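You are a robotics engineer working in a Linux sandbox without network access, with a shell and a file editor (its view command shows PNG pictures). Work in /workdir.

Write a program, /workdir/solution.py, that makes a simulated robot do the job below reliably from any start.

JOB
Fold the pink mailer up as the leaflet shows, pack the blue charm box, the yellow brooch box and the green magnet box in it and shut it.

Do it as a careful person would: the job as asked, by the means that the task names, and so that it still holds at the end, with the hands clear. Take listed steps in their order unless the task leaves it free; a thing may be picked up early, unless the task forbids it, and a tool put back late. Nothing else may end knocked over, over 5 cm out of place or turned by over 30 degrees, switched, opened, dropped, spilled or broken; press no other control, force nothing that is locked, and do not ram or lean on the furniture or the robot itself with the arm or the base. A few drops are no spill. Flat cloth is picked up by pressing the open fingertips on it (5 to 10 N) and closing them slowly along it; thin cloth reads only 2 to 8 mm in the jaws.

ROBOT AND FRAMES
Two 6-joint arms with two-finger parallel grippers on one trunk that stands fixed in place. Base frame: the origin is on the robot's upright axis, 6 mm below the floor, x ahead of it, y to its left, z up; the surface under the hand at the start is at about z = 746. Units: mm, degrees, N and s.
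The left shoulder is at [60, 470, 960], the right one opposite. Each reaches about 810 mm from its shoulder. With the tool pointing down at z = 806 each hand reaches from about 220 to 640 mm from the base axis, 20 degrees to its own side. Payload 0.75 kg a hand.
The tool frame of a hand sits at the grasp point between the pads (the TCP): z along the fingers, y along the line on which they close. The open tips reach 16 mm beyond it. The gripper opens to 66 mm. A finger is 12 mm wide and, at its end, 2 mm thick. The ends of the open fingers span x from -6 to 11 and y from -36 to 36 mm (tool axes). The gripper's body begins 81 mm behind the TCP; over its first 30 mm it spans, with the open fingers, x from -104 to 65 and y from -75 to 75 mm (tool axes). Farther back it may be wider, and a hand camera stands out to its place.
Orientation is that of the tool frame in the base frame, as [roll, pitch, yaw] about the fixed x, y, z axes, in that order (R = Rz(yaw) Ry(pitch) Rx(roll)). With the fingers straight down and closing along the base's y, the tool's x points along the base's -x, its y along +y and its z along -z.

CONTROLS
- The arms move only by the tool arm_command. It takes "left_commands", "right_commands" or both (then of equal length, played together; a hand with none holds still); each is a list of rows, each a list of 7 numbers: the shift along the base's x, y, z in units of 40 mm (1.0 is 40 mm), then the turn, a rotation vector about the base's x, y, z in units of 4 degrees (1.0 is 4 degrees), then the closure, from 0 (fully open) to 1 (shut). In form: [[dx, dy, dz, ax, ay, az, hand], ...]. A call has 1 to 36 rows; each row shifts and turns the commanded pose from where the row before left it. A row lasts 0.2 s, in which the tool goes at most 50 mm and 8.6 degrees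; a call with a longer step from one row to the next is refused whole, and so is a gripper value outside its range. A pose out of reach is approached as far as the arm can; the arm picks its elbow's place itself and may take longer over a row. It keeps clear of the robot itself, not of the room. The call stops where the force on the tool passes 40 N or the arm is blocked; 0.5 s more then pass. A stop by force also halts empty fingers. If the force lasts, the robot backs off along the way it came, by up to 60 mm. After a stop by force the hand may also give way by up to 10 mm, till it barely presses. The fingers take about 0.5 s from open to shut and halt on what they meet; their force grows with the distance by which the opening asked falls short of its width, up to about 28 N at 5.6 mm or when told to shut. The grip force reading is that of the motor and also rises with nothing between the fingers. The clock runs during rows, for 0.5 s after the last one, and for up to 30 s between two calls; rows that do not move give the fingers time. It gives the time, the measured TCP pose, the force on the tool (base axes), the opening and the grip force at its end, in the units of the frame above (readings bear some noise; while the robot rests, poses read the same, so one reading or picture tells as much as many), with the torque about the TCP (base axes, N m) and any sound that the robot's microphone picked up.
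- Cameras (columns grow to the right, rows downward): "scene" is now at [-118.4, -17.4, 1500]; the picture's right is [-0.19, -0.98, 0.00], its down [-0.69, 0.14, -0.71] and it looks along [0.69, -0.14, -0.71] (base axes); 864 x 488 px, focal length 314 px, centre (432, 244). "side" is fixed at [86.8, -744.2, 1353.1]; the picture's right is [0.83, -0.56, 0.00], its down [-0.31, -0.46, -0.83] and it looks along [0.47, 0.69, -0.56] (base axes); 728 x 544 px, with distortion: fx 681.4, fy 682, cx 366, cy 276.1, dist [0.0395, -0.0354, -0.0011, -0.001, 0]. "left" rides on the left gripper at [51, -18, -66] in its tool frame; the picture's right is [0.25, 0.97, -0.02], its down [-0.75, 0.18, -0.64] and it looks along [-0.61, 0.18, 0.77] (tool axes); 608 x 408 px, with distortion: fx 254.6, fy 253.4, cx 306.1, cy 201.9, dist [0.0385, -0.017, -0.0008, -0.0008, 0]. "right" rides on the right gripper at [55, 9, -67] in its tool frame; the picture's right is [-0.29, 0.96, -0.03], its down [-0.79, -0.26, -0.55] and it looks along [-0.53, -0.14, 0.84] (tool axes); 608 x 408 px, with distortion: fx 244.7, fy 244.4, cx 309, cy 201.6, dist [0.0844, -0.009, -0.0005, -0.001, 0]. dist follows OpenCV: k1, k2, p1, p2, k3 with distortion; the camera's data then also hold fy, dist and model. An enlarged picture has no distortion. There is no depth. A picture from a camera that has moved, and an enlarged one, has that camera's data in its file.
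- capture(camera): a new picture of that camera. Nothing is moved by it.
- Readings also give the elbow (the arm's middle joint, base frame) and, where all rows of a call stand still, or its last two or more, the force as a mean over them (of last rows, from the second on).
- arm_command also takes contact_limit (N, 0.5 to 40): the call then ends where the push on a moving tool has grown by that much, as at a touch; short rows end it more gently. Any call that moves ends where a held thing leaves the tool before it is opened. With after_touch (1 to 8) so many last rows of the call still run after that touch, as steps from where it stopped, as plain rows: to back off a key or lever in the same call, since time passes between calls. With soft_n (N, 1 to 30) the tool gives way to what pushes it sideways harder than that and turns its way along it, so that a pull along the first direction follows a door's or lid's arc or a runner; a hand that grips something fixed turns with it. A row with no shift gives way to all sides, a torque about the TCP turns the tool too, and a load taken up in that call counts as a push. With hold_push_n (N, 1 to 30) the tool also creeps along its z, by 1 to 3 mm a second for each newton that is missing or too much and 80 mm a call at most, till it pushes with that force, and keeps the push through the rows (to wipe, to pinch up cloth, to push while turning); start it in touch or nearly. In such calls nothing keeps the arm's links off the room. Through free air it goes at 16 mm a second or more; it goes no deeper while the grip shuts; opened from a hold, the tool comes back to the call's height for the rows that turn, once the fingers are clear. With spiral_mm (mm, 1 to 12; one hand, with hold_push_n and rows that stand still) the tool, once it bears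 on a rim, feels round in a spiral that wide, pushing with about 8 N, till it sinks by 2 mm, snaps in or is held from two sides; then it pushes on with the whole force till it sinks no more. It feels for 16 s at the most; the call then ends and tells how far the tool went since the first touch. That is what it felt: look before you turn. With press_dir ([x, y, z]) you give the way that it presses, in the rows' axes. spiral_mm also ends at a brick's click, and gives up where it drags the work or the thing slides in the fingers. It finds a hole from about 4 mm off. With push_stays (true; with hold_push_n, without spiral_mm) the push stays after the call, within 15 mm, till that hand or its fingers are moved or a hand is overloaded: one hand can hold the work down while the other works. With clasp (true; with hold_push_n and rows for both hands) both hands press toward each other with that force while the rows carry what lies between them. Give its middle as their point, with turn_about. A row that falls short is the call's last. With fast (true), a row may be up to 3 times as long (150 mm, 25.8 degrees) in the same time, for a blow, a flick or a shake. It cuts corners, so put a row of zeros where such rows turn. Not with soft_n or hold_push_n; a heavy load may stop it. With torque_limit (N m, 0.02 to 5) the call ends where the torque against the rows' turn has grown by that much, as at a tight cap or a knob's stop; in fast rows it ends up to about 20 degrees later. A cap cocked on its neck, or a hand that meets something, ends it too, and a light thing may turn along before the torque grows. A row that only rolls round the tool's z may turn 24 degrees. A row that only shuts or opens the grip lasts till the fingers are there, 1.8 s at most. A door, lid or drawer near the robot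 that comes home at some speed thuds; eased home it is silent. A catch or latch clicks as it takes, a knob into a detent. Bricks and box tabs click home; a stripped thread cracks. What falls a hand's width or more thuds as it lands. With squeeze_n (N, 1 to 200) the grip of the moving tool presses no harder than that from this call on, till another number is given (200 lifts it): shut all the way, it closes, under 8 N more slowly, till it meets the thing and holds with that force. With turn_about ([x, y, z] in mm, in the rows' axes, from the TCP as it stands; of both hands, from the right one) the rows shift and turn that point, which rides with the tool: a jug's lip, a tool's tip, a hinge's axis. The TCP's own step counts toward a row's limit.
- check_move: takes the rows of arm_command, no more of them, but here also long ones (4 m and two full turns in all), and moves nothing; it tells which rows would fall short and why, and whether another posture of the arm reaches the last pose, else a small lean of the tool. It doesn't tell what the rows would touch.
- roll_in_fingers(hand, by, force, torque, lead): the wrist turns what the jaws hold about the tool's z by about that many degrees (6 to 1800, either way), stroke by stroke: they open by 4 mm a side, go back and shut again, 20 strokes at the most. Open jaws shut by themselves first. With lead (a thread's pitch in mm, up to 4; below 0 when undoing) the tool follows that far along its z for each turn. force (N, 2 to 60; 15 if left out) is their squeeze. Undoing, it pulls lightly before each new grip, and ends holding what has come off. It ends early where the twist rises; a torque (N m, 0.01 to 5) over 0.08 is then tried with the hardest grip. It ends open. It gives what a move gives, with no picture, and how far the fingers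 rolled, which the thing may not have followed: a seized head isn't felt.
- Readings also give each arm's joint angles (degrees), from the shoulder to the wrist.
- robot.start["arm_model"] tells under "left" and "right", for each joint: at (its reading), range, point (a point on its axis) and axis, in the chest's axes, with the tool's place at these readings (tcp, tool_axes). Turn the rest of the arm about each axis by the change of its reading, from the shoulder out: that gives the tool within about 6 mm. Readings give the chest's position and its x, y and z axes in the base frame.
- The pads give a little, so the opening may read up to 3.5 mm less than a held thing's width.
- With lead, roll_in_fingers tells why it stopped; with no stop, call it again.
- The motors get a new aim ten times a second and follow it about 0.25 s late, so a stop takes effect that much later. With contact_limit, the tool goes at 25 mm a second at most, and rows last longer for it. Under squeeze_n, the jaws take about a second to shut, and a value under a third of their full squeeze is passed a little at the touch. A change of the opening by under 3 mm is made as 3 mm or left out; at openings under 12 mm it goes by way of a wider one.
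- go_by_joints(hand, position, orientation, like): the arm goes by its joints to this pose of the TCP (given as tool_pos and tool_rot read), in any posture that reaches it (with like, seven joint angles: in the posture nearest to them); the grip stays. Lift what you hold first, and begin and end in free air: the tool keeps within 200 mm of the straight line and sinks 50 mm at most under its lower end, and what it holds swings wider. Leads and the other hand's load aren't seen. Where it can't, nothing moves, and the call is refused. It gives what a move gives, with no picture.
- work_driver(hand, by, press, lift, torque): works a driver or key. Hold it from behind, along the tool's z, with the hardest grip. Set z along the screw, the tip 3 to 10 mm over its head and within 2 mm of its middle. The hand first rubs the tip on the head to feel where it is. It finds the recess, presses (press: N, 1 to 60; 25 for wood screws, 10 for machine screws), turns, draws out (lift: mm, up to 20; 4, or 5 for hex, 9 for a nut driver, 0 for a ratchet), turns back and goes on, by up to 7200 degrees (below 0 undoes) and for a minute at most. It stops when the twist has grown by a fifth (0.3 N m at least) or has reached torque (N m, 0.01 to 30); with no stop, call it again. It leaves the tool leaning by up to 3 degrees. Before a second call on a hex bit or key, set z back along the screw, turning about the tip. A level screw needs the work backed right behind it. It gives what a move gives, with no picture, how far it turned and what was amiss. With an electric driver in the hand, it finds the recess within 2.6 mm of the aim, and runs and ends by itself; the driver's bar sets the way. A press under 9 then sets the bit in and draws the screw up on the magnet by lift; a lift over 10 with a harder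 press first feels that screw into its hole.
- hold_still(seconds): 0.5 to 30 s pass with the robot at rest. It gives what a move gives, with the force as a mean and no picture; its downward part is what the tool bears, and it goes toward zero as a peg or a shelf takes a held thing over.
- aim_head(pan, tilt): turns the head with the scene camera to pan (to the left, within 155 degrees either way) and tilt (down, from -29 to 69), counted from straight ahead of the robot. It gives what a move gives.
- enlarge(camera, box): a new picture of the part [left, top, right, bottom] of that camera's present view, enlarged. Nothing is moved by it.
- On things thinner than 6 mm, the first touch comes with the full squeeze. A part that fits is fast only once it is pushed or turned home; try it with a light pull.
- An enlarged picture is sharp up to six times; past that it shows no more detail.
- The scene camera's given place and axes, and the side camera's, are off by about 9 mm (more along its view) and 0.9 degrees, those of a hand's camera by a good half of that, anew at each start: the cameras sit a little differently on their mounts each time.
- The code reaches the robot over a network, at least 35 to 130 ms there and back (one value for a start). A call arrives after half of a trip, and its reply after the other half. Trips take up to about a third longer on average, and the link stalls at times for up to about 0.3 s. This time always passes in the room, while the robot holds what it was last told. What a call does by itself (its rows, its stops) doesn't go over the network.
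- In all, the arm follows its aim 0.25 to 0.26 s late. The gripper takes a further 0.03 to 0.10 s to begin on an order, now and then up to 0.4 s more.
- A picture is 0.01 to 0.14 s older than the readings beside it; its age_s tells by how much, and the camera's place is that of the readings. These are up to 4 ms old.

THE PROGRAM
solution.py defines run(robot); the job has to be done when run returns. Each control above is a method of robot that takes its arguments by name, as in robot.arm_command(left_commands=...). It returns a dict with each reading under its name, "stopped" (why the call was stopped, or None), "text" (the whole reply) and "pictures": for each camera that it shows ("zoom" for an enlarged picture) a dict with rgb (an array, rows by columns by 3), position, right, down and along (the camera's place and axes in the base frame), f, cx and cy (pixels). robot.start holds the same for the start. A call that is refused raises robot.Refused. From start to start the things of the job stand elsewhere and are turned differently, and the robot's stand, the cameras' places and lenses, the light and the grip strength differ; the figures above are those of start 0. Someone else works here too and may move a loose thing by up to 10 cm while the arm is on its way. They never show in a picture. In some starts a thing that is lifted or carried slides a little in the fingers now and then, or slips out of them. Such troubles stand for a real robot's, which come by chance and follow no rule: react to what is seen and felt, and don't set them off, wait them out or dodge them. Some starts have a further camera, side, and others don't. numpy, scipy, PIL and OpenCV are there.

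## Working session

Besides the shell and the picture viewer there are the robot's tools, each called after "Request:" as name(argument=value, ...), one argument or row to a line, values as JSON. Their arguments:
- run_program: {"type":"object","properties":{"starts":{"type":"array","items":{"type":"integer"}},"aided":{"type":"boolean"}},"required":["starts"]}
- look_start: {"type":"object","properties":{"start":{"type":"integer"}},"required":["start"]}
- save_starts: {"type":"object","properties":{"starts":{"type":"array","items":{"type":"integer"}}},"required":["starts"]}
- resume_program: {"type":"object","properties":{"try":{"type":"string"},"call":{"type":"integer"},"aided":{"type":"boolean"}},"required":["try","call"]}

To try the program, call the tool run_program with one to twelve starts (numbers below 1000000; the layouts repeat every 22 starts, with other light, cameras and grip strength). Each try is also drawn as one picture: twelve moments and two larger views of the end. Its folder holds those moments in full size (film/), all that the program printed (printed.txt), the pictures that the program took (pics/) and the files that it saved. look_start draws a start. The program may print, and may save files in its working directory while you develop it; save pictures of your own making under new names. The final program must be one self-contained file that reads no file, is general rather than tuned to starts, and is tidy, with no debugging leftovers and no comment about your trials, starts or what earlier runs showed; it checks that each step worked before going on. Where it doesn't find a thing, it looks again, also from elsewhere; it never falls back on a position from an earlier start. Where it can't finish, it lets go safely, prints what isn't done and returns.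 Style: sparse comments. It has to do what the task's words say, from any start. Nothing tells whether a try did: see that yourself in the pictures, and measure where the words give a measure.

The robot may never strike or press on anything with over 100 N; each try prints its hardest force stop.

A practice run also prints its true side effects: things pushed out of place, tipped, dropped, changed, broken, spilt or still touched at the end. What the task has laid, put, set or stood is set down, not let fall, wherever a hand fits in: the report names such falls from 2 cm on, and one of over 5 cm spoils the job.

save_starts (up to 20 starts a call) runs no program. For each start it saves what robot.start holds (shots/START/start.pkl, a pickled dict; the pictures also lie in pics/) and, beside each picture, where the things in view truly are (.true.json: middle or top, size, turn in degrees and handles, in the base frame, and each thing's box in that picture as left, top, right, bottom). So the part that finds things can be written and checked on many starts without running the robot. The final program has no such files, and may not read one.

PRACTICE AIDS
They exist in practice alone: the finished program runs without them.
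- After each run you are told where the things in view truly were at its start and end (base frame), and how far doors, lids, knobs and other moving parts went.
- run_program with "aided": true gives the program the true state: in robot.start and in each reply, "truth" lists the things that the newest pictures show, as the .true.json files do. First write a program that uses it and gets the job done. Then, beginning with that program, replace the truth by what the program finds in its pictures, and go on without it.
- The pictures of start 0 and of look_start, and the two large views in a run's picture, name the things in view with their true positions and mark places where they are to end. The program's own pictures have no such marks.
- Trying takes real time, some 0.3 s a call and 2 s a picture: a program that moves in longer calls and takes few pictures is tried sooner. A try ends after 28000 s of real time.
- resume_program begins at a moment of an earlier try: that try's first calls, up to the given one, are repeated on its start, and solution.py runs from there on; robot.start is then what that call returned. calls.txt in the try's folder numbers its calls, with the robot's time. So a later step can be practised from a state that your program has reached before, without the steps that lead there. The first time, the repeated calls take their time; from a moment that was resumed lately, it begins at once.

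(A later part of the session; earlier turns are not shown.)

```bash
cd /workdir && ls && wc -l src/* exp/h.py dev/* && cat b.sh l.sh s.sh r.sh && cat src/a_arm.py
```

```text
__pycache__
b.sh
dev
exp
l.sh
pics
r.sh
runs
s.sh
shots
solution.py
src
start0
   301 src/a_arm.py
   308 src/b_vis.py
    92 src/c_box.py
   145 src/d_plan.py
    67 src/dbg.py
   214 src/f_fold.py
    28 src/kin0.py
    16 src/vis0.py
    29 exp/h.py
    16 dev/a1.py
    20 dev/a2.py
    47 dev/a3.py
    33 dev/a4.py
    49 dev/a5.py
    20 dev/a6.py
     5 dev/a7.py
     8 dev/a8.py
    16 dev/a9.py
   161 dev/f_fold_old.py
   202 dev/f_fold_v2.py
    12 dev/g.py
    19 dev/loc.py
    11 dev/plan22.py
  2507 dev/pnp.pkl
    11 dev/scan.py
    99 dev/sim.py
    12 dev/t.py
     9 dev/t2.py
     5 dev/t3.py
    23 dev/util.py
  4485 total
#!/bin/bash
cd /workdir; cat src/[a-z]_*.py src/dbg.py "$@" > solution.py; python3 -m py_compile solution.py
#!/bin/bash
cd /workdir/runs; n=$(ls | cut -d_ -f1 | sort -n | tail -1); for d in ${n}_*; do echo "== $d"; cat $d/log.txt; done
#!/bin/bash
# contact sheet of the snaps of the last run: s.sh cols width from to [run]
cd /workdir/dev; python3 -c "
from util import *
d='/workdir/runs/$5' if '$5' else last()
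f=sorted(glob.glob(d+'/s*.jpg'))[${3:-0}:${4:-99}]
sheet([(255*(np.array(Image.open(i))/255.)**.8).astype('u1') for i in f],'/workdir/pics/s.png',${1:-4},${2:-360},[os.path.basename(i)[1:-4] for i in f])"
#!/bin/bash
cd /workdir; python3 ${1:-dev/t.py} "${@:2}" 2>&1 | grep -v '^  File\|~~\|\^^'
"""Folds a roll-end mailer, packs three small boxes in it and shuts it.

Lengths are in mm and angles in degrees. The world frame is the base frame with z = 0 on the table.
"""
from collections import namedtuple

import cv2
import numpy as np
from scipy.optimize import least_squares
from scipy.sparse.csgraph import dijkstra
from scipy.spatial import cKDTree
from scipy.spatial.distance import cdist
from scipy.spatial.transform import Rotation

TABLE = np.array([0.0, 0.0, 742.0])  # first guess only; the cameras measure the true height
X, Y, Z = np.eye(3)


class Trouble(Exception):
    """A step did not work."""


class OutOfReach(Trouble):
    """A path leaves the arm's range."""


def vec(*values):
    return np.array(values, float)


def unit(v):
    return v / (np.linalg.norm(v, axis=-1, keepdims=True) + 1e-12)


def cs(angle):
    return np.cos(np.radians(angle)), np.sin(np.radians(angle))


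def bearing(y, x):
    return np.degrees(np.arctan2(y, x))


def wrap(angle, period=360):
    return (angle + period / 2) % period - period / 2


def about(axis, angle):
    """The rotation about a unit axis, for one angle or an array of them."""
    c, s = cs(np.asarray(angle, float)[..., None, None])
    K = np.array([[0, -axis[2], axis[1]], [axis[2], 0, -axis[0]], [-axis[1], axis[0], 0]])
    return np.eye(3) + s * K + (1 - c) * (K @ K)


def ry(angle):
    return about(Y, angle)


def rz(angle):
    return about(Z, angle)


def turn(rotvec):
    return cv2.Rodrigues(np.radians(np.asarray(rotvec, float)))[0]


def rotvec(R):
    return Rotation.from_matrix(R).as_rotvec(degrees=True)


def apply(frame, points):
    return np.asarray(points, float) @ frame[1].T + frame[0]


def compose(a, b):
    return apply(a, b[0]), a[1] @ b[1]


def invert(frame):
    return -frame[0] @ frame[1], frame[1].T


# ---------------------------------------------------------------- arms

UPPER_ARM, CRANK, FOREARM, HAND = 305.94, 11.31, 300.0, 199.7
TIP = vec(2.85, 0, 16)  # midway between the fingers' ends, from the TCP
OPEN = 66.0
DOWN = ry(180)
STIFFNESS = vec(130, 190, 260, 45, 55, 30)  # N m / rad
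JOINT_LOW = vec(-170, -100, 35, -171, -102, -171)
JOINT_HIGH = vec(170, 67, 160, 171, 123, 171)
Way = namedtuple("Way", "p R gap push", defaults=(None, np.zeros(3)))


def chain(q, side):
    """The TCP's pose, and each joint's axis and place."""
    q = np.moveaxis(q, -1, 0)
    waist = rz(side * q[0])
    shoulder = vec(60, -470 * side, 960) + 0 * waist[..., 0]
    elbow = shoulder + (waist @ ry(q[1] + CRANK))[..., 2] * UPPER_ARM
    fore = waist @ ry(q[1] + q[2]) @ rz(side * q[3])
    wrist = elbow + fore[..., 2] * FOREARM
    R = fore @ ry(q[4]) @ rz(side * q[5])
    axes = [side * waist[..., 2], waist[..., 1], waist[..., 1], side * fore[..., 2], fore[..., 1], side * R[..., 2]]
    places = [shoulder, shoulder, elbow, wrist, wrist, wrist]
    return wrist + R[..., 2] * HAND, R, np.stack(axes, -2), np.stack(places, -2)


def solve_joints(p, R, side, near=None):
    x, y, z = np.moveaxis(p - R[..., 2] * HAND - vec(60, -470 * side, 960), -1, 0)
    d = np.sqrt(x * x + y * y + z * z)
    heading, slope = bearing(y, x), bearing(np.hypot(x, y), z)
    a, b = (np.degrees(np.arccos(np.clip((m * m + d * d - n * n) / (2 * m * d), -1, 1)))
            for m, n in ((UPPER_ARM, FOREARM), (FOREARM, UPPER_ARM)))
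    W = np.moveaxis(ry(-slope - b) @ rz(-heading) @ R, (-2, -1), (0, 1))
    q = np.stack([side * heading, slope - a - CRANK, a + b + CRANK, side * bearing(W[1, 2], W[0, 2]),
                  bearing(np.hypot(W[0, 2], W[1, 2]), W[2, 2]), side * bearing(W[2, 1], -W[2, 0])], -1)
    if near is None:
        return q
    options = [near + wrap(o - near) for o in (q, q * [1, 1, 1, 1, -1, 1] + [0, 0, 0, 180, 0, 180])]
    return min(options, key=lambda o: np.abs(o - near).sum())


def joint_margin(q):
    return np.minimum(q - JOINT_LOW, JOINT_HIGH - q).min(-1)


class Servo:
    """Learns how far the soft joints trail their command, and leads them by that much."""

    def __init__(self, side):
        self.side = side
        # the command's offset (6), the joints' dead bands (6), their sag (5), the band's growth with load
        self.state = np.r_[np.zeros(6), 0.16, 0.65, 0.45, 0.12, 0.2, 0.2, -0.2, -0.12, 0, 0, 0, 0.06]
        self.cov = np.diag(np.r_[4, 4, 6, 1, 1, 1, 0.07, 0.25, 0.15, 0.1, 0.1, 0.1,
                                 0.08, 0.08, 0.5, 0.5, 1, 0.02] ** 2)

    def terms(self, q, sense):
        """Maps the state to the lead of the TCP's position and orientation."""
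        p, R, axes, places = chain(q, self.side)
        J = np.r_[np.radians(np.cross(axes, p - places)).T, axes.T]
        load = np.zeros(6)
        for mass, centre, n in ((0.8, 0.35 * places[1] + 0.65 * places[2], 2), (0.7, places[2:4].mean(0), 3),
                                (0.75, places[3] + R @ [-20, 0, 100], 6)):
            load[:n] -= 0.00981 * mass * np.cross(axes, centre - places)[:n, 2]
        offset = np.eye(6)
        offset[3:, 3:] = R
        return np.c_[offset, J * sense, (J * load)[:, 1:], J[:, 1] * sense[1] * abs(load[1])]

    def command(self, q, sense):
        p, R = chain(q, self.side)[:2]
        lead = self.terms(q, sense) @ self.state
        return p + lead[:3], turn(lead[3:]) @ R

    def give(self, q, push):
        """How far the joints yield when the fingers' ends push with this force."""
        p, R, axes, places = chain(q, self.side)
        return np.degrees(np.cross(axes, p + R @ TIP - places) @ push / 1000 / STIFFNESS)

    def drift(self, mm):
        self.cov[:6, :6] += np.diag([mm ** 2] * 3 + [(mm / 7) ** 2] * 3)

    def learn(self, q, sense, reached):
        p, R = chain(q, self.side)[:2]
        H = self.terms(q, sense)
        gain = self.cov @ H.T @ np.linalg.inv(H @ self.cov @ H.T + np.diag([0.7, 0.7, 1.0] + [0.06] * 3))
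        self.state += gain @ np.r_[p - reached[0], rotvec(R @ reached[1].T)]
        self.cov -= gain @ H @ self.cov


class Arm:
    """One arm. Its poses are those of the point between the fingers' ends, in the world frame."""

    def __init__(self, robot, name):
        self.robot, self.name = robot, name
        self.side = 1 if name == "right" else -1
        self.base = (-TABLE, np.eye(3))
        self.zeros = np.zeros(6)
        self.mount = None
        self.servo = Servo(self.side)
        self.note(robot.start)
        self.goal, self.sense = self.joints.copy(), np.zeros(6)
        self.sent = self.servo.command(self.goal, self.sense)
        self.gap, self.squeeze, self.push = OPEN, 200, np.zeros(3)

    def note(self, reply):
        self.reply = reply
        self.reading = (vec(*reply[self.name + "_tool_pos"]),
                        Rotation.from_euler("xyz", reply[self.name + "_tool_rot"], degrees=True).as_matrix())
        self.joints = solve_joints(*self.reading, self.side, np.delete(reply[self.name + "_joint angles"], 2))
        self.width = reply[self.name + "_grip_width"]

    def forward(self, q):
        p, R = chain(q + self.zeros, self.side)[:2]
        return compose(self.base, (p + R @ TIP, R))

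    def inverse(self, p, R, near=None):
        p, R = compose(invert(self.base), (p - R @ TIP, R))
        return solve_joints(p, R, self.side, near) - self.zeros

    @property
    def pose(self):
        return self.forward(self.joints)

    @property
    def aim(self):
        return self.forward(self.goal)

    @property
    def shoulder(self):
        return apply(self.base, vec(60, -470 * self.side, 960))

    def trace(self, path, q):
        """Joint angles, opening and push in small steps along a list of Way."""
        extra = np.r_[self.gap, self.push]
        steps = [np.r_[q, extra]]
        p0, R0 = self.forward(q)
        for p, R, gap, push in path:
            swing, new = rotvec(R @ R0.T), np.r_[extra[0] if gap is None else gap, push]
            n = int(max(np.linalg.norm(p - p0) / 8, np.linalg.norm(swing) / 3)) + 1
            for t in np.arange(1, n + 1) / n:
                q = self.inverse(p0 + (p - p0) * t, turn(swing * t) @ R0, q)
                steps.append(np.r_[q, extra + (new - extra) * t])
            p0, R0, extra = p, R, new
        return np.array(steps)

    def move(self, path, speed=60, free=False):
        """Follows a path; free says that it ends in the air."""
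        steps = self.trace(path, self.goal)
        if joint_margin(steps[1:, :6]).min() < -1.5:
            raise OutOfReach(f"the {self.name} arm cannot follow its path")
        return self.play(steps, speed, free)

    def play(self, steps, speed, free):
        points = np.array([self.forward(s[:6])[0] for s in steps])
        change = np.abs(np.diff(steps, axis=0))
        spans = np.max([np.linalg.norm(np.diff(points, axis=0), axis=1) / speed,
                        change[:, :6].max(axis=1) / min(34.0, 10 + speed / 3),
                        change[:, 6] / 60, change[:, 7:].max(axis=1) / 15], axis=0) + 1e-6
        clock = np.r_[0, np.cumsum(spans)]
        n = int(clock[-1] / 0.2) + 3
        pace = np.minimum(1, np.minimum(np.arange(1, n + 1) / 2, (np.arange(n, 0, -1) - 0.6) / 3))
        rows, last = [], self.goal + self.servo.give(self.goal, self.push)
        for t in np.cumsum(pace) / pace.sum() * clock[-1]:
            step = vec(*(np.interp(t, clock, column) for column in steps.T))
            self.goal, self.push = step[:6], step[7:]
            gap = 0 if step[6] < 4 else OPEN if step[6] > OPEN - 3.2 else step[6]
            if abs(gap - self.gap) > 3.1:
                self.gap = gap
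            q = self.goal + self.servo.give(self.goal, self.push)
            self.sense, last = np.clip(self.sense + (q - last) / 0.06, -1, 1), q
            rows += self.rows_to(*self.servo.command(q, self.sense))
        heard = ""
        for part in np.array_split(rows + [[0.0] * 6 + rows[-1][6:]], len(rows) // 36 + 1):
            heard += self.send(part.tolist())
        if free:
            self.servo.learn(self.goal, self.sense, self.reading)
        return heard

    def rows_to(self, p, R):
        shift, swing = p - self.sent[0], rotvec(R @ self.sent[1].T)
        n = int(max(np.linalg.norm(shift) / 48, np.linalg.norm(swing) / 8.4)) + 1
        self.sent = (p, R)
        return [[*shift / 40 / n, *swing / 4 / n, np.clip(1 - self.gap / OPEN, 0, 1)]] * n

    def send(self, rows):
        self.note(self.robot.arm_command(**{self.name + "_commands": rows}, squeeze_n=self.squeeze))
        self.servo.drift(0.5)
        if self.reply["stopped"] or "out of reach" in self.reply["text"]:
            self.goal, self.sense, self.push = self.joints.copy(), np.zeros(6), np.zeros(3)
            self.sent = self.servo.command(self.goal, self.sense)
            self.servo.drift(8)
            raise Trouble(f"the {self.name} arm was stopped: {self.reply['stopped'] or 'out of reach'}")
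        return self.reply["text"]

    def grip(self, gap):
        self.gap = gap
        return self.send([[0.0] * 6 + [float(np.clip(1 - gap / OPEN, 0, 1))]] * 2)

    def shift(self, by, speed=60, free=True):
        p, R = self.aim
        return self.move([Way(p + by, R)], speed, free)

    def swing(self, p, R, gap=None, q=None):
        """Goes through free air by the joints, raised where that way would sag."""
        q = self.inverse(p, R) if q is None else q
        if joint_margin(q) < -1.5:
            raise OutOfReach(f"the {self.name} arm cannot reach its aim")
        start = self.aim[0]
        steps = np.linspace(np.r_[self.goal, self.gap, self.push], np.r_[q, self.gap if gap is None else gap, 0, 0, 0], 30)
        for step, on_line in zip(steps[1:], np.linspace(start, p, 30)[1:]):
            for _ in range(4):
                tcp, _, axes, places = chain(step[:6], self.side)
                J = np.radians(np.cross(axes[:3], tcp - places[:3])).T
                step[:3] += np.linalg.solve(J.T @ J + 0.3 * np.eye(3), J.T @ (on_line - self.forward(step[:6])[0]))
                step[:3] = np.clip(step[:3], JOINT_LOW[:3] - 1.5, JOINT_HIGH[:3] + 1.5)
        self.play(steps, 180, True)

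    def park(self):
        self.swing(vec(330, -500 * self.side, 300), DOWN, OPEN)
```

```bash
cd /workdir && cat src/c_box.py src/d_plan.py
```

```text
# ---------------------------------------------------------------- the mailer

SIDES = {1: "left", -1: "right"}
ENDS = {1: "back", -1: "front"}


class Panel:
    """One panel of the blank. Its crease runs through origin, across the direction out."""

    def __init__(self, parent, origin, out, outline):
        self.parent, self.origin, self.out = parent, vec(*origin, 0), out
        self.axis = np.cross(out, Z)
        hull = cv2.convexHull(np.float32(outline))[:, 0].astype(float)
        self.outline = np.c_[hull, np.zeros(len(hull))]
        self.length = ((self.outline - self.origin) @ out).max()
        grid = np.mgrid[tuple(slice(a + 2, b, 5) for a, b in zip(hull.min(0), hull.max(0)))].reshape(2, -1).T
        inner = [(u, v, 0) for u, v in grid if cv2.pointPolygonTest(np.float32(hull), (u, v), False) > 0]
        rim = [np.linspace(a, b, int(np.linalg.norm(b - a) / 4) + 2)
               for a, b in zip(self.outline, np.roll(self.outline, 1, axis=0))]
        self.cloud = np.concatenate([inner] + rim)


def make_panels():
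    """The flat blank: x runs from the middle of its bottom towards the lid, y to the left."""
    def across(*half):
        return [(u, s * v) for u, v in half for s in SIDES]

    panels = {"bottom": Panel(None, (0, 0), X, across((-56.5, 93.3), (56.5, 93.3))),
              "front wall": Panel("bottom", (-56.5, 0), -X, across((-56.5, 90.5), (-119.5, 90.5))),
              "back wall": Panel("bottom", (56.5, 0), X, across((56.5, 90.5), (119.5, 90.5))),
              "lid": Panel("back wall", (119.5, 0), X, across((119.5, 83), (229.3, 83))),
              "tuck flap": Panel("lid", (229.3, 0), X, across((229.3, 77.5), (269, 77.5), (281, 72.5), (286, 60)))}
    ear = [(60, 89.8), (117.4, 89.8), (115.5, 118), (101.6, 142.6), (64, 142.6)]
    wing = [(123.5, 82), (128, 101.8), (140.6, 116.4), (155.2, 127.8), (168.8, 136.2), (203.8, 136.2), (222.6, 82)]
    for s, side in SIDES.items():
        for name, parent, outline in (
                ("front ear", "front wall", [(-u, v) for u, v in ear]),
                ("back ear", "back wall", ear),
                ("outer wall", "bottom", [(-58, 93.3), (58, 93.3), (58, 156.3), (-58, 156.3)]),
                ("wall top", side + " outer wall", [(-58, 156.3), (58, 156.3), (54, 163.2), (-54, 163.2)]),
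                ("inner wall", side + " wall top", [(-53.9, 163.2), (53.9, 163.2), (50.9, 224.3), (-50.9, 224.3)]),
                ("lid wing", "lid", wing)):
            panels[f"{side} {name}"] = Panel(parent, (0, s * outline[0][1]), s * Y, [(u, s * v) for u, v in outline])
    return panels


PANELS = make_panels()


class Mailer:
    """The mailer's place on the table and the angles of its creases."""

    def __init__(self, place, angles=None):
        self.place = place
        self.angles = {name: 0.0 for name in list(PANELS)[1:]} | (angles or {})
        self.frames = {"bottom": compose(place, (Z * BOARD / 2, np.eye(3)))}

    def __getitem__(self, name):
        return self.angles[name]

    def bent(self, angles):
        return Mailer(self.place, self.angles | angles)

    def moved(self, place):
        return Mailer(place, self.angles)

    def frame(self, name):
        """Takes points of a panel from the flat blank to the world."""
        if name not in self.frames:
            panel = PANELS[name]
            R = about(panel.axis, self[name])
            self.frames[name] = compose(self.frame(panel.parent), (panel.origin - R @ panel.origin, R))
        return self.frames[name]

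    def at(self, name, *point):
        return apply(self.frame(name), point)

    def normal(self, name):
        """The way that a panel's inner face looks."""
        return self.frame(name)[1][:, 2]

    def cloud(self, names=PANELS):
        return np.concatenate([apply(self.frame(name), PANELS[name].cloud) for name in names])

    def corners(self):
        return np.concatenate([apply(self.frame(name), panel.outline) for name, panel in PANELS.items()])

    @property
    def heading(self):
        return bearing(self.place[1][1, 0], self.place[1][0, 0])


# ---------------------------------------------------------------- planning

DECK_FRONT, DECK_TOP = 176, 105
TOO_DEAR = 600
# One moment of a motion: the poses to choose from, and the mailer's shape then.
Key = namedtuple("Key", "p R gap mailer push cost", defaults=(np.zeros(3), 0.0))
ATTITUDES = np.concatenate([
    rz(heading) @ ry(tilt) @ rz(np.arange(0, 360, 30 if tilt else 10)) @ DOWN for tilt in range(0, 101, 7)
    for heading in np.linspace(0, 360, 1 + int(36 * cs(tilt)[1]), endpoint=False)])


def way_of(key, i):
    return Way(np.broadcast_to(key.p, key.R.shape[:2])[i], key.R[i], key.gap, key.push)


def fan(axis, step=6):
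    """All hand orientations that close along this axis."""
    z = unit(np.cross(axis, vec(0.3, 0.5, 0.8)))
    z = unit(axis * axis[2] - Z + 1e-6 * z)
    R = about(axis, np.arange(0, 360, step)) @ np.column_stack([np.cross(axis, z), axis, z])
    return np.concatenate([R, R @ rz(180)])


def hand_balls(gap, side):
    """The hand as balls: centre, radius and the clearance wished for."""
    balls = []
    for back in (7, 13, 20, 28, 37, 47, 59, 73):
        r, y = 0.75 + 0.167 * back, gap / 2 + 1.25 + 0.27 * min(back, 66)
        for x in np.linspace(r - 5.2 - 0.367 * min(back, 68), 5.2 + 0.23 * back - r, 3):
            balls += [(x, s * y, -back, r, back / 7 - 3) for s in (1, -1)]
    balls += [(-3.5, y, -102, 18, 10) for y in range(-60, 61, 20)]
    balls += [(-16, 0, -124, 28, 12), (-60, 0, -133, 26, 12), (-96, 0, -133, 27, 12), (50, 14 * side, -96, 15, 10),
              (0, 0, -170, 36, 15), (0, 0, -212, 38, 15)]
    return np.array(balls)


def arm_balls(arm, q, gap):
    balls = hand_balls(gap, arm.side)
    p, R, _, places = chain(q + arm.zeros, arm.side)
    hand = p[..., None, :] + (balls[:, :3] + TIP) @ np.swapaxes(R, -1, -2)
    t = vec(0.17, 0.34, 0.5)[:, None]
    forearm = places[..., 3:4, :] * (1 - t) + places[..., 2:3, :] * t
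    return (apply(arm.base, np.concatenate([hand, forearm], -2)),
            np.r_[balls[:, 3], 32, 32, 32], np.r_[balls[:, 4], 15, 15, 15])


def awkwardness(q):
    return 0.1 * np.clip(12 - joint_margin(q), 0, None) ** 2 + 0.05 * np.clip(25 - q[..., 4], 0, None) ** 2


class Bench:
    """Both arms and what they have to keep clear of."""

    def __init__(self, robot):
        self.robot = robot
        self.left, self.right = Arm(robot, "left"), Arm(robot, "right")
        self.clutter = np.zeros((0, 3))
        self.mailer = None

    def surroundings(self, arm, mailer):
        other = self.left if arm is self.right else self.right
        centres, radii, _ = arm_balls(other, other.goal, other.gap)
        rays = unit(np.random.default_rng(0).normal(size=(40, 3)))
        skin = (centres[:, None] + (radii[:, None, None] + 6) * rays).reshape(-1, 3)
        return cKDTree(np.concatenate([skin, self.clutter] + ([mailer.cloud()] if mailer else [])))

    def crowding(self, arm, q, gap, tree, least=-9):
        """By how much each ball comes too near to anything."""
        centres, radii, wished = arm_balls(arm, q, gap)
        x, y, z = np.moveaxis(centres, -1, 0)
        room = np.min([tree.query(centres, eps=0.05, distance_upper_bound=55)[0] - BOARD / 2, z + 2,
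                       np.maximum(x - DECK_FRONT - arm.base[0][0], z - DECK_TOP),
                       np.maximum(np.hypot(x - arm.shoulder[0], y - arm.shoulder[1]) - 90, z - 250)], axis=0)
        return np.clip(np.maximum(wished, least) + radii - room, 0, None)

    def rate(self, arm, key):
        q = arm.inverse(key.p, key.R)
        cost = np.where(joint_margin(q) > 0, awkwardness(q) + key.cost, np.inf)
        usable = np.flatnonzero(cost < TOO_DEAR)
        short = self.crowding(arm, q[usable], key.gap, self.surroundings(arm, key.mailer)) ** 2
        cost[usable] += short.max(-1, initial=0) + 0.1 * short.sum(-1)
        return q, cost

    def choose(self, arm, keys):
        """Makes one choice of pose that suits all the keys. Gives a function from a key to its Way."""
        q, costs = map(np.array, zip(*(self.rate(arm, key) for key in keys)))
        motion = (np.diff(q, axis=0) ** 2).sum((0, 2)) / 200 + ((q[0] - arm.goal) ** 2).sum(1) / 5000
        best = (costs.sum(0) + motion).argmin()
        log_plan(self, arm, keys, [best] * len(keys), costs[:, best])
        if costs[:, best].max() > TOO_DEAR:
            raise OutOfReach(f"the {arm.name} hand has no clear way")
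        return lambda key: way_of(key, best)

    def plan(self, arm, keys):
        """The best pose for each key, with little motion of the joints between them."""
        rated = [self.rate(arm, key) for key in keys]
        shortlists = [np.argsort(cost)[:700] for _, cost in rated]
        total, links, last = np.zeros(1), [], arm.goal[None]
        for (q, cost), shortlist in zip(rated, shortlists):
            totals = cdist(q[shortlist], last, "sqeuclidean") / (200 if links else 5000) + total
            links.append(totals.argmin(1))
            total, last = totals.min(1) + cost[shortlist], q[shortlist]
        picks = [total.argmin()]
        for link in links[:0:-1]:
            picks.insert(0, link[picks[0]])
        picks = [shortlist[i] for shortlist, i in zip(shortlists, picks)]
        costs = [cost[i] for (_, cost), i in zip(rated, picks)]
        log_plan(self, arm, keys, picks, costs)
        if max(costs) > TOO_DEAR:
            raise OutOfReach(f"the {arm.name} hand has no clear way")
        return list(map(way_of, keys, picks))

    def travel(self, arm, way):
        """Goes by the joints through free air, round whatever is in the way."""
        start, goal = arm.goal, arm.inverse(way.p, way.R)
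        gap = arm.gap if way.gap is None else way.gap
        tree, rng = self.surroundings(arm, self.mailer), np.random.default_rng(0)

        def line(a, b):
            return np.linspace(a, b, int((np.abs(b - a) / [1.2, 1.2, 1.2, 3, 3, 5]).max()) + 2)

        def price(a, b):
            q = line(a, b)
            short = self.crowding(arm, q, max(gap, arm.gap), tree, 14).max(-1)
            return len(q) + (short ** 2).sum() + awkwardness(q).sum() / 10

        nodes = [start, goal]
        if price(start, goal) > len(line(start, goal)) + 40:
            for t in np.resize([0, 1, 0.5, 0, 1, 0.25, 0.75], 120):
                p, R = arm.forward(start + (goal - start) * t)
                q = arm.inverse(p + rng.uniform([-70, -70, 20], [30, 70, 170]) - R[:, 2] * rng.uniform(0, 50), R)
                if len(nodes) < 22 and joint_margin(q) > 2 and price(q, q) < 5:
                    nodes.append(q)
        prices = [[price(a, b) + 5 if j < i else 0 for j, b in enumerate(nodes)] for i, a in enumerate(nodes)]
        before = dijkstra(np.array(prices), directed=False, indices=1, return_predecessors=True)[1]
        steps, i = [], 0
        while i != 1:
            steps.append(line(nodes[i], nodes[before[i]]))
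            i = before[i]
        steps = np.concatenate(steps)
        log_travel(self, arm, steps, gap, tree)
        extra = np.linspace(np.r_[arm.gap, arm.push], vec(gap, 0, 0, 0), len(steps))
        arm.play(np.c_[steps, extra], 180, True)
```

```bash
cd /workdir && cat src/f_fold.py src/dbg.py exp/h.py
```

```text
# ---------------------------------------------------------------- handling card

def tilt_of(R):
    return np.degrees(np.arccos(np.clip(-R[..., 2, 2], -1, 1)))


def shifted(key, by, **changes):
    return key._replace(p=key.p + by, push=np.zeros(3), **changes)


def backed(key, distance, **changes):
    return shifted(key, -distance * key.R[..., 2], **changes)


def leaning(closing, pointing, leans):
    """Hand orientations that close along one axis, each both ways round, and what their lean costs."""
    R = about(closing, leans) @ np.column_stack([np.cross(closing, pointing), closing, pointing])
    return np.concatenate([R, R @ rz(180)]), np.tile(leans, 2) ** 2 / 300


def between(rows, step=12):
    """Fills in rows of numbers so that none changes by more than a step."""
    rows = np.array(rows, float).reshape(len(rows), -1)
    parts = [np.linspace(a, b, int(np.abs(b - a).max() / step) + 2)[1:] for a, b in zip(rows, rows[1:])]
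    return np.concatenate([rows[:1]] + parts)


class Folder(Bench):
    def shapes(self, names, rows):
        return [self.mailer.bent(dict(zip(names, row))) for row in between(rows)]

    def hold(self, s):
        """The left hand pins the flat side strip s to the table."""
        m, arm = self.mailer, self.left
        turns, spots = range(-36, 37, 6), (180, 190, 200, 208)
        R = np.concatenate([fan(rz(t) @ m.place[1] @ X) for v in spots for t in turns])
        v, t = np.repeat([(v, t) for v in spots for t in turns], len(R) // len(spots) // len(turns), axis=0).T
        cost = (v - 180) / 4 + np.abs(t) / 10 + 1e3 * (v + 33 * cs(np.abs(t))[1] > 216) + np.abs(tilt_of(R) - 45) / 5
        key = Key(apply(m.place, np.c_[0 * v, s * v, BOARD + 5.2 * np.abs(R[:, 2, 0])]), R, OPEN, m, -22 * Z, cost)
        keys = [shifted(key, 45 * Z), shifted(key, 10 * Z), shifted(key, 0 * Z), key]
        ways = list(map(self.choose(arm, keys), keys))
        self.travel(arm, ways[0])
        arm.move(ways[1:2], 50, True)
        arm.move(ways[2:], 25)

    def prise(self, name, edge, angle):
        """Pinches a flat panel between its edge and a fingertip pressed on the card, and rocks it up."""
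        m, arm, panel = self.mailer, self.right, PANELS[name]
        out, axis = m.place[1] @ panel.out, m.place[1] @ panel.axis
        R, cost = leaning(out, -Z, np.arange(-30, 31, 3))
        edge = m.at(name, *edge, -BOARD / 2) * [1, 1, 0]
        span = OPEN if panel.length < 58 else panel.length - 5  # a fingertip would wedge in the crease itself

        def key(finger, x, z, tilt, force=0, width=span, gap=span):
            T = about(axis, tilt)
            p = edge + out * x + z * Z - finger * T @ out * (width + 1) / 2
            return Key(p, T @ R, gap, m.bent({name: max(tilt, m[name])}), -force * Z, 20 * cost)

        def tip(finger):
            p, Q = arm.pose
            p = p + finger * Q[:, 1] * np.sign(Q[:, 1] @ out) * (arm.width + 1) / 2 - edge
            return p @ out, p[2]

        def go(speed, *keys, free=False):
            arm.move(map(pick, keys), speed, free)
            if VERB > 1: log('     ', vec(*tip(1)), vec(*tip(-1)), arm.width, arm.reply['right_finger_force'], arm.reply['right_force'])

        pick = self.choose(arm, [key(1, 4, 45, -7), key(1, 4, 0, -7), backed(key(-1, 3 - span, 5, angle), 25)]
                           + [key(-1, 3 - span, 3, tilt) for tilt in np.linspace(angle, 0, 4)])
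        self.travel(arm, pick(key(1, 4, 45, -7)))
        for beside in (4, 7, 10):
            go(40, key(1, beside, 20, -7), free=True)
            go(25, key(1, beside, 8, -7), free=True)
            go(20, key(1, beside, 0, -7), key(1, beside, 0, -7, 9))
            table = tip(1)[1]
            go(20, key(1, beside, table, -2.8, 9), key(-1, beside - span - 1, table + BOARD, 2, 13))
            x, card = tip(-1)
            if card > table + 1.3:
                break
        level = np.degrees((table + 0.5 - card) / span)
        for _ in range(3):
            go(20, key(-1, x, card, level, 11), key(-1, x, card, level, 16))
            if tip(1)[1] < table + 1.1:
                break
            level -= np.degrees((tip(1)[1] - table - 0.4) / span)

        def rocked(tilt, force=14, width=-x - 1, gap=-x - 20):
            c, s = np.multiply(cs(tilt), max(0, panel.length + x))
            return key(-1, min(x, -panel.length) + c, card + s, level + tilt, force, width, gap)

        arm.squeeze = 9
        arm.grip(-x - 20)
        go(2, rocked(3))
        go(50, *map(rocked, np.linspace(5, angle, 6)))
        self.peek("prised")
        arm.squeeze = 200
        go(40, rocked(angle, 0, span, OPEN), backed(rocked(angle, 0, span, OPEN), 25))

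    def follow(self, ways, speed, tag):
        heard = ""
        for i in range(0, len(ways), CHUNK):
            heard += self.right.move(ways[i:i + CHUNK], speed)
            self.peek(tag)
        return heard

    def stroke(self, coming, there, back, dwell, grip=False, slow=0):
        """Comes up to the card, leads it there (the last keys slowly), lets the crease set and leads it back."""
        arm = self.right
        leaving = [backed(back[-1], distance, gap=26 if grip else back[-1].gap) for distance in (0, 45)]
        pick = self.choose(arm, coming + there + back + leaving)
        self.travel(arm, pick(coming[0]))
        arm.move([pick(coming[1])], 50, True)
        arm.move(map(pick, coming[2:]), 35)
        if grip:
            arm.grip(0)
        self.peek("met")
        self.follow(list(map(pick, there[:len(there) - slow])), 60, "there")
        if slow:
            self.follow(list(map(pick, there[-slow:])), 2.5, "slow")
        self.robot.hold_still(seconds=dwell)
        self.peek("set")
        self.follow(list(map(pick, back)), 60, "back")
        arm.move(map(pick, leaving), 60)

    def bend(self, name, spot, pointing, leans, names, there, back, dwell=8, scoop=None, push=None):
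        """Takes a panel by its faces and leads it there and back. A low one is first scooped up to an angle."""
        m, panel, gap = self.mailer, PANELS[name], 40 if scoop else 34
        R, cost = leaning(Z, pointing, leans)

        def key(shape):
            return Key(shape.at(name, *spot, 0), shape.frame(name)[1] @ R, BOARD, shape, cost=cost)

        keys = list(map(key, self.shapes(names, [[scoop if scoop and n == name else m[n] for n in names]] + there)))
        first = keys[0]
        coming = [backed(first, distance, gap=gap) for distance in (60, 40, 0)]
        if scoop:
            out = m.place[1] @ panel.out
            edge = vec(*spot, 0) + (panel.length - (vec(*spot, 0) - panel.origin) @ panel.out) * panel.out
            raised = shifted(first, first.mailer.normal(name) * (gap - BOARD) / 2, gap=gap)
            outside = (m.at(name, *edge) + 9 * out) * [1, 1, 0] + (2.5 + 5.2 * np.abs(first.R[:, 2, :1])) * Z
            low = shifted(raised, outside - first.p, mailer=m)
            coming = [shifted(low, 35 * Z), shifted(low, 10 * Z), low,
                      shifted(low, -(9 + m.at(name, *edge)[2]) * out), raised, first]
        if push:
            keys = [k._replace(push=-np.interp(k.mailer[names[0]], *push) * Z) for k in keys]
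        self.stroke(coming, keys, list(map(key, self.shapes(names, there[-1:] + back))), dwell, True, 2 * bool(push))

    def raise_front_wall(self):
        self.bend("front wall", (-101, -30), X, np.arange(-40, 41, 5), ["front wall"], [[128]], [[80]], 3, scoop=70)

    def press_front_wall(self, most=153):
        """Folds the raised wall so far over that it springs back to upright."""
        name = "front wall"

        def key(shape, clear=0):
            n = shape.normal(name)
            p = shape.at(name, -109, -30, -BOARD / 2 - clear) - (np.abs(n @ ATTITUDES) @ vec(5.2, 2, 0))[:, None] * n
            return Key(p, ATTITUDES, 0, shape, -np.interp(shape[name], [125, 150], [0, 9]) * Z, 3 - 3 * ATTITUDES[..., 2] @ n)

        self.stroke([key(self.mailer, clear) for clear in (30, 12, 0)],
                    list(map(key, self.shapes([name], [self.mailer[name], 140, most]))),
                    [key(shape, 4) for shape in self.shapes([name], [most - 6, 86])], 7, slow=2)

    def fold_back_wall(self, most=157):
        """Leads the back wall by the lid, which is bent back out of the way by it."""
        self.bend("right lid wing", (182, -106), Y, np.arange(-40, 41, 5), ["back wall", "lid", "right lid wing"],
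                  [(10, 14, 45), (45, 20, 45), (75, 20, 10), (110, -8, 10), (140, -42, 10), (most, 95 - most, 10)],
                  [(125, -55, 10), (98, -38, 15)], 7, scoop=45, push=([95, 115, 150], [2, 7, 10]))

    def fold_ear(self, s, end):
        names = [f"{ENDS[end]} wall", f"{SIDES[s]} {ENDS[end]} ear"]
        self.bend(names[1], (98 * end, 124 * s), -end * X, s * end * np.arange(-30, 56, 5), names,
                  [(90, 20), (90, 152)], [(93, 92)])

    def raise_side(self, s):
        names = [f"{SIDES[s]} {part}" for part in ("outer wall", "wall top", "inner wall")]
        self.bend(names[2], (0, 198 * s), -s * Y, np.arange(-40, 41, 5), names, [(20, 8, 42), (84, 9, 36)], [(50, 2, 22)], 4, scoop=50)

    def straddle(self, shape, first, second, spare=0.0):
        """A key with one fingertip on each of two panels' outer faces, the first that much clear of it."""
        a, b = (shape.at(*spot, -BOARD / 2) for spot in (first, second))
        axis = shape.frame(second[0])[1] @ PANELS[second[0]].axis
        closing, span = unit(b - a), min(OPEN + 1, np.linalg.norm(b - a) + spare)
        pointing = np.cross(axis, closing)
        R, cost = leaning(closing, pointing, np.arange(-60, 61, 5))
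        p = b - closing * span / 2 - 5.2 * np.abs(R[:, :, 0] @ pointing)[:, None] * pointing
        return Key(p, R, span - 1, shape, cost=cost)

    def roll_side(self, s):
        m, arm = self.mailer, self.right
        names = [f"{SIDES[s]} {part}" for part in ("outer wall", "wall top", "inner wall")]
        spot = (names[2], 0, s * 201)

        def key(outer, roll, below, spare):
            shape = m.bent(dict(zip(names, (outer, roll / 2, roll / 2))))
            return self.straddle(shape, (names[0], 0, s * (156.3 - below)), spot, spare)

        rest = m[names[0]] + 11
        keys = [key(*row) for row in between([(rest, 100, 20, 20), (rest, 100, 20, 0), (90, 104, 20, 0),
                                              (90, 130, 26, 0), (90, 160, 36, 0), (90, 180, 38, 0)], 10)]
        tipping = [shifted(keys[0], shape.at(*spot, 0) - keys[0].mailer.at(*spot, 0), mailer=shape)
                   for shape in self.shapes(names, [[m[n] for n in names], (rest, 50, 50)])]
        keys = [shifted(tipping[0], d * s * m.place[1] @ Y) for d in (40, 18)] + tipping[:-1] + keys
        leaving = [backed(keys[-1], d, gap=26) for d in (0, 50)]
        pick = self.choose(arm, keys + leaving)
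        self.travel(arm, pick(keys[0]))
        arm.move([pick(keys[1])], 50, True)
        self.follow(list(map(pick, keys[2:])), 40, "roll")
        arm.grip(0)
        self.peek("pinched")
        arm.grip(26)
        arm.move(map(pick, leaving), 60)


import pickle, os, time
from PIL import Image
np.set_printoptions(precision=1, suppress=True, linewidth=200)
_T0 = time.time()
def log(*a):
    with open('log.txt', 'a') as f: print(*[round(float(v), 2) if isinstance(v, (float, np.floating)) else v for v in a], file=f)
class Rec:
    def __init__(s, robot): s._r = robot; s.start = robot.start; s.Refused = robot.Refused; s.n = 0; s.T = {}; s.t = 0; s.note(robot.start)
    def note(s, r):
        s.t = r.get('time', s.t)
        for t in r.get('truth') or []: s.T[t['name'].replace('pink mailer ', '')] = dict(t, n=s.n)
    def __getattr__(s, k):
        def f(**kw):
            s.n += 1; r = getattr(s._r, k)(**kw); s.note(r)
            if k == 'arm_command':
                x = [l for l in r['text'].split('\n') if not l.startswith(('time', 'left_', 'left joints allow', 'right_', 'right joints allow', 'chest', 'head'))]
                if x: log('   !', s.n, x)
            return r
        return f
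SH = {'front wall': 'F', 'back wall': 'B', 'lid': 'lid', 'tuck flap': 'tuck'}
for _s in ('left', 'right'):
    for _a, _b in (('front ear', 'fe'), ('back ear', 'be'), ('outer wall', 'o'), ('wall top', 't'), ('inner wall', 'i'), ('lid wing', 'w')): SH[_s + ' ' + _a] = _s[0].upper() + _b
def truth(robot):
    T = robot.T
    if 'pink mailer' not in T: return ''
    m = T['pink mailer']
    return f"M{[int(v) for v in m['centre']]} y{m['yaw']+90:.0f} t{m['tilt']} " + ' '.join(f"{b}={T[a]['now']:.0f}{'' if T[a]['n']==robot.n else '?'}" for a, b in SH.items() if a in T and abs(T[a]['now']) > .5)
class _P(pickle.Pickler):
    def persistent_id(s, o):
        if isinstance(o, Rec): return 'robot'
        if isinstance(o, type) and o.__module__ == Rec.__module__: return o.__name__
def save(robot, name, obj):
    n = robot.n + getattr(Rec, 'base', 0)
    with open(f'{name}.pkl', 'wb') as f: _P(f).dump((n, obj))
    log('CHECKPOINT', name, os.path.basename(os.getcwd()), 'call', n, 't', robot.t, 'real', round(time.time() - _T0))
def restore(robot, path):
    u = pickle.Unpickler(open(f'/workdir/runs/{path}.pkl', 'rb')); u.persistent_load = lambda k: robot if k == 'robot' else globals()[k]
    Rec.base, obj = u.load(); return obj
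def snap(robot, side, p, r, tag):
    px = side.project(np.array(p)); k = r * side.focal[0] / np.linalg.norm(p - side.frame[0]); k = np.clip(k, 60, 360); s = vec(k, k * .747) * 2; c = np.clip(px - s / 2, 0, side.size - s)
    im = robot.enlarge(camera='side', box=[float(v) for v in (*c, *c + s)])['pictures']['zoom']['rgb']
    Image.fromarray(im).save(f's{robot.n:03d}_{tag}.jpg')


Arm.push = np.zeros(3)
def shot(robot, head, p, tag, r=60):
    v = head.zoom([p + r * X, p - r * X, p + r * Y, p - r * Y]); c = v.project(p).astype(int); k = int(r * v.focal[0] / np.linalg.norm(p - v.frame[0]))
    Image.fromarray(np.uint8(v.rgb)).crop((c[0] - k * 1.25, c[1] - k, c[0] + k * 1.25, c[1] + k)).save(f's{robot.n:03d}_{tag}.jpg')


VERB = 1
def log_plan(b, arm, keys, picks, costs):
    def why(k, i):
        w = way_of(k, i); q = arm.inverse(w.p, w.R); sh = b.crowding(arm, q, k.gap, b.surroundings(arm, k.mailer)); n = sh.argmax()
        j = np.minimum(q - JOINT_LOW, JOINT_HIGH - q).argmin()
        if joint_margin(q) <= 0 or awkwardness(q) > sh.max() ** 2: return f"q{j + 1}={q[j]:.0f}"
        c = arm_balls(arm, q, k.gap)[0][n]
        return (['fing'] * 48 + ['rail'] * 7 + ['motor', 'mount', 'mount', 'cam', 'wrist', 'wrist'] + ['fore'] * 3)[n] + '(%.0f,%.0f,%.0f)' % tuple(c)
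    worst = int(np.argmax(costs)); n = len(keys); sel = sorted(set(np.linspace(0, n - 1, min(n, 7)).astype(int)) | {worst})
    if VERB or max(costs) > 150: log('   plan', arm.name[0], ' '.join(f"{np.degrees(np.arccos(-keys[t].R[picks[t]][2, 2])):.0f}@{bearing(-keys[t].R[picks[t]][1, 2], -keys[t].R[picks[t]][0, 2]):.0f}" + (f":{costs[t]:.0f}" if costs[t] > 25 else '') + (f"[{t}/{n} {why(keys[t], picks[t])}]" if t == worst and costs[t] > 40 else '') for t in sel))
def log_travel(b, arm, steps, gap, tree):
    w = b.crowding(arm, steps, gap, tree, 14).max()
    if w > 9: log('   travel short', w)
def show(m):
    return f"({m.place[0][0]:.0f},{m.place[0][1]:.0f}{',z%.0f' % m.place[0][2] if m.place[0][2] > 1 else ''}) y{m.heading:.0f} " + ' '.join(f"{b}={m[a]:.0f}" for a, b in SH.items() if abs(m[a]) > 1.5)
CHUNK = 8
Arm.squeeze = 200
Top = globals().get('Job', Folder)
class Aided(Top):
    def true_state(s):
        T = s.robot.T; m = T['pink mailer']
        yaw = s.mailer.heading + wrap(m['yaw'] + 90 - s.mailer.heading, 180); Q = rz(yaw)
        def pitch(n, sign):
            a = vec(*T[n]['axis']) @ Q * (1 if 'left' in n else -1); return wrap(bearing(sign * a[2], a[0]) - 90) + 90
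        for wall, part, sign in (('front wall', 'front ear', -1), ('back wall', 'back ear', 1), ('lid', 'lid wing', 1)):
            for n in ('left ' + part, 'right ' + part):
                if 'axis' in T.get(n, {}) and T[n]['n'] > T.get(wall, {'n': -9})['n']:
                    T[wall] = dict(n=T[n]['n'], now=pitch(n, sign) - (T['back wall']['now'] if wall == 'lid' else 0))
        return Mailer((vec(*m['centre'][:2], 0) - s.M0, Q), {n: T[n]['now'] for n in SH if n in T})
    def peek(s, tag, pic=True):
        if pic: snap(s.robot, s.side, s.mailer.place[0] + 70 * Z, 200, tag.replace(' ', '_'))
        log(f'{s.robot.t:.0f}s', tag, show(s.true_state()), 't', s.robot.T['pink mailer']['tilt'], 'w', s.right.width, np.int_(s.right.reply['right_force']))
    def observe(s, tag='', *a, **k):
        c = s.mailer.place[0]; v = s.head.zoom(np.r_[s.mailer.corners(), c + 150 * np.array([X, -X, Y, -Y, Z * 1.6 + X * .6])])
        s.peek(tag); s.mailer = s.true_state()
        pickle.dump(dict(rgb=np.uint8(v.rgb), frame=v.frame, focal=v.focal, centre=v.centre, place=s.mailer.place, angles=s.mailer.angles,
                         balls=[arm_balls(a, a.joints, a.width)[:2] for a in (s.left, s.right)]), open(f'v{s.robot.n:03d}.pkl', 'wb'))
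        return s.mailer
    def save(s, name): save(s.robot, name, s)
def begin(robot, path='009_start0/cal'):
    robot = Rec(robot); o = restore(robot, path)
    if isinstance(o, tuple):
        j = Aided.__new__(Aided); j.robot = robot; j.left, j.right, j.head, M, j.side = o; j.clutter = np.zeros((0, 3)); j.M0 = vec(407, -212, 0) - M[0]; j.mailer = Mailer(M)
        return j
    for n, a in o.mailer.angles.items(): robot.T.setdefault(n, dict(now=a, n=-9))
    return o
```

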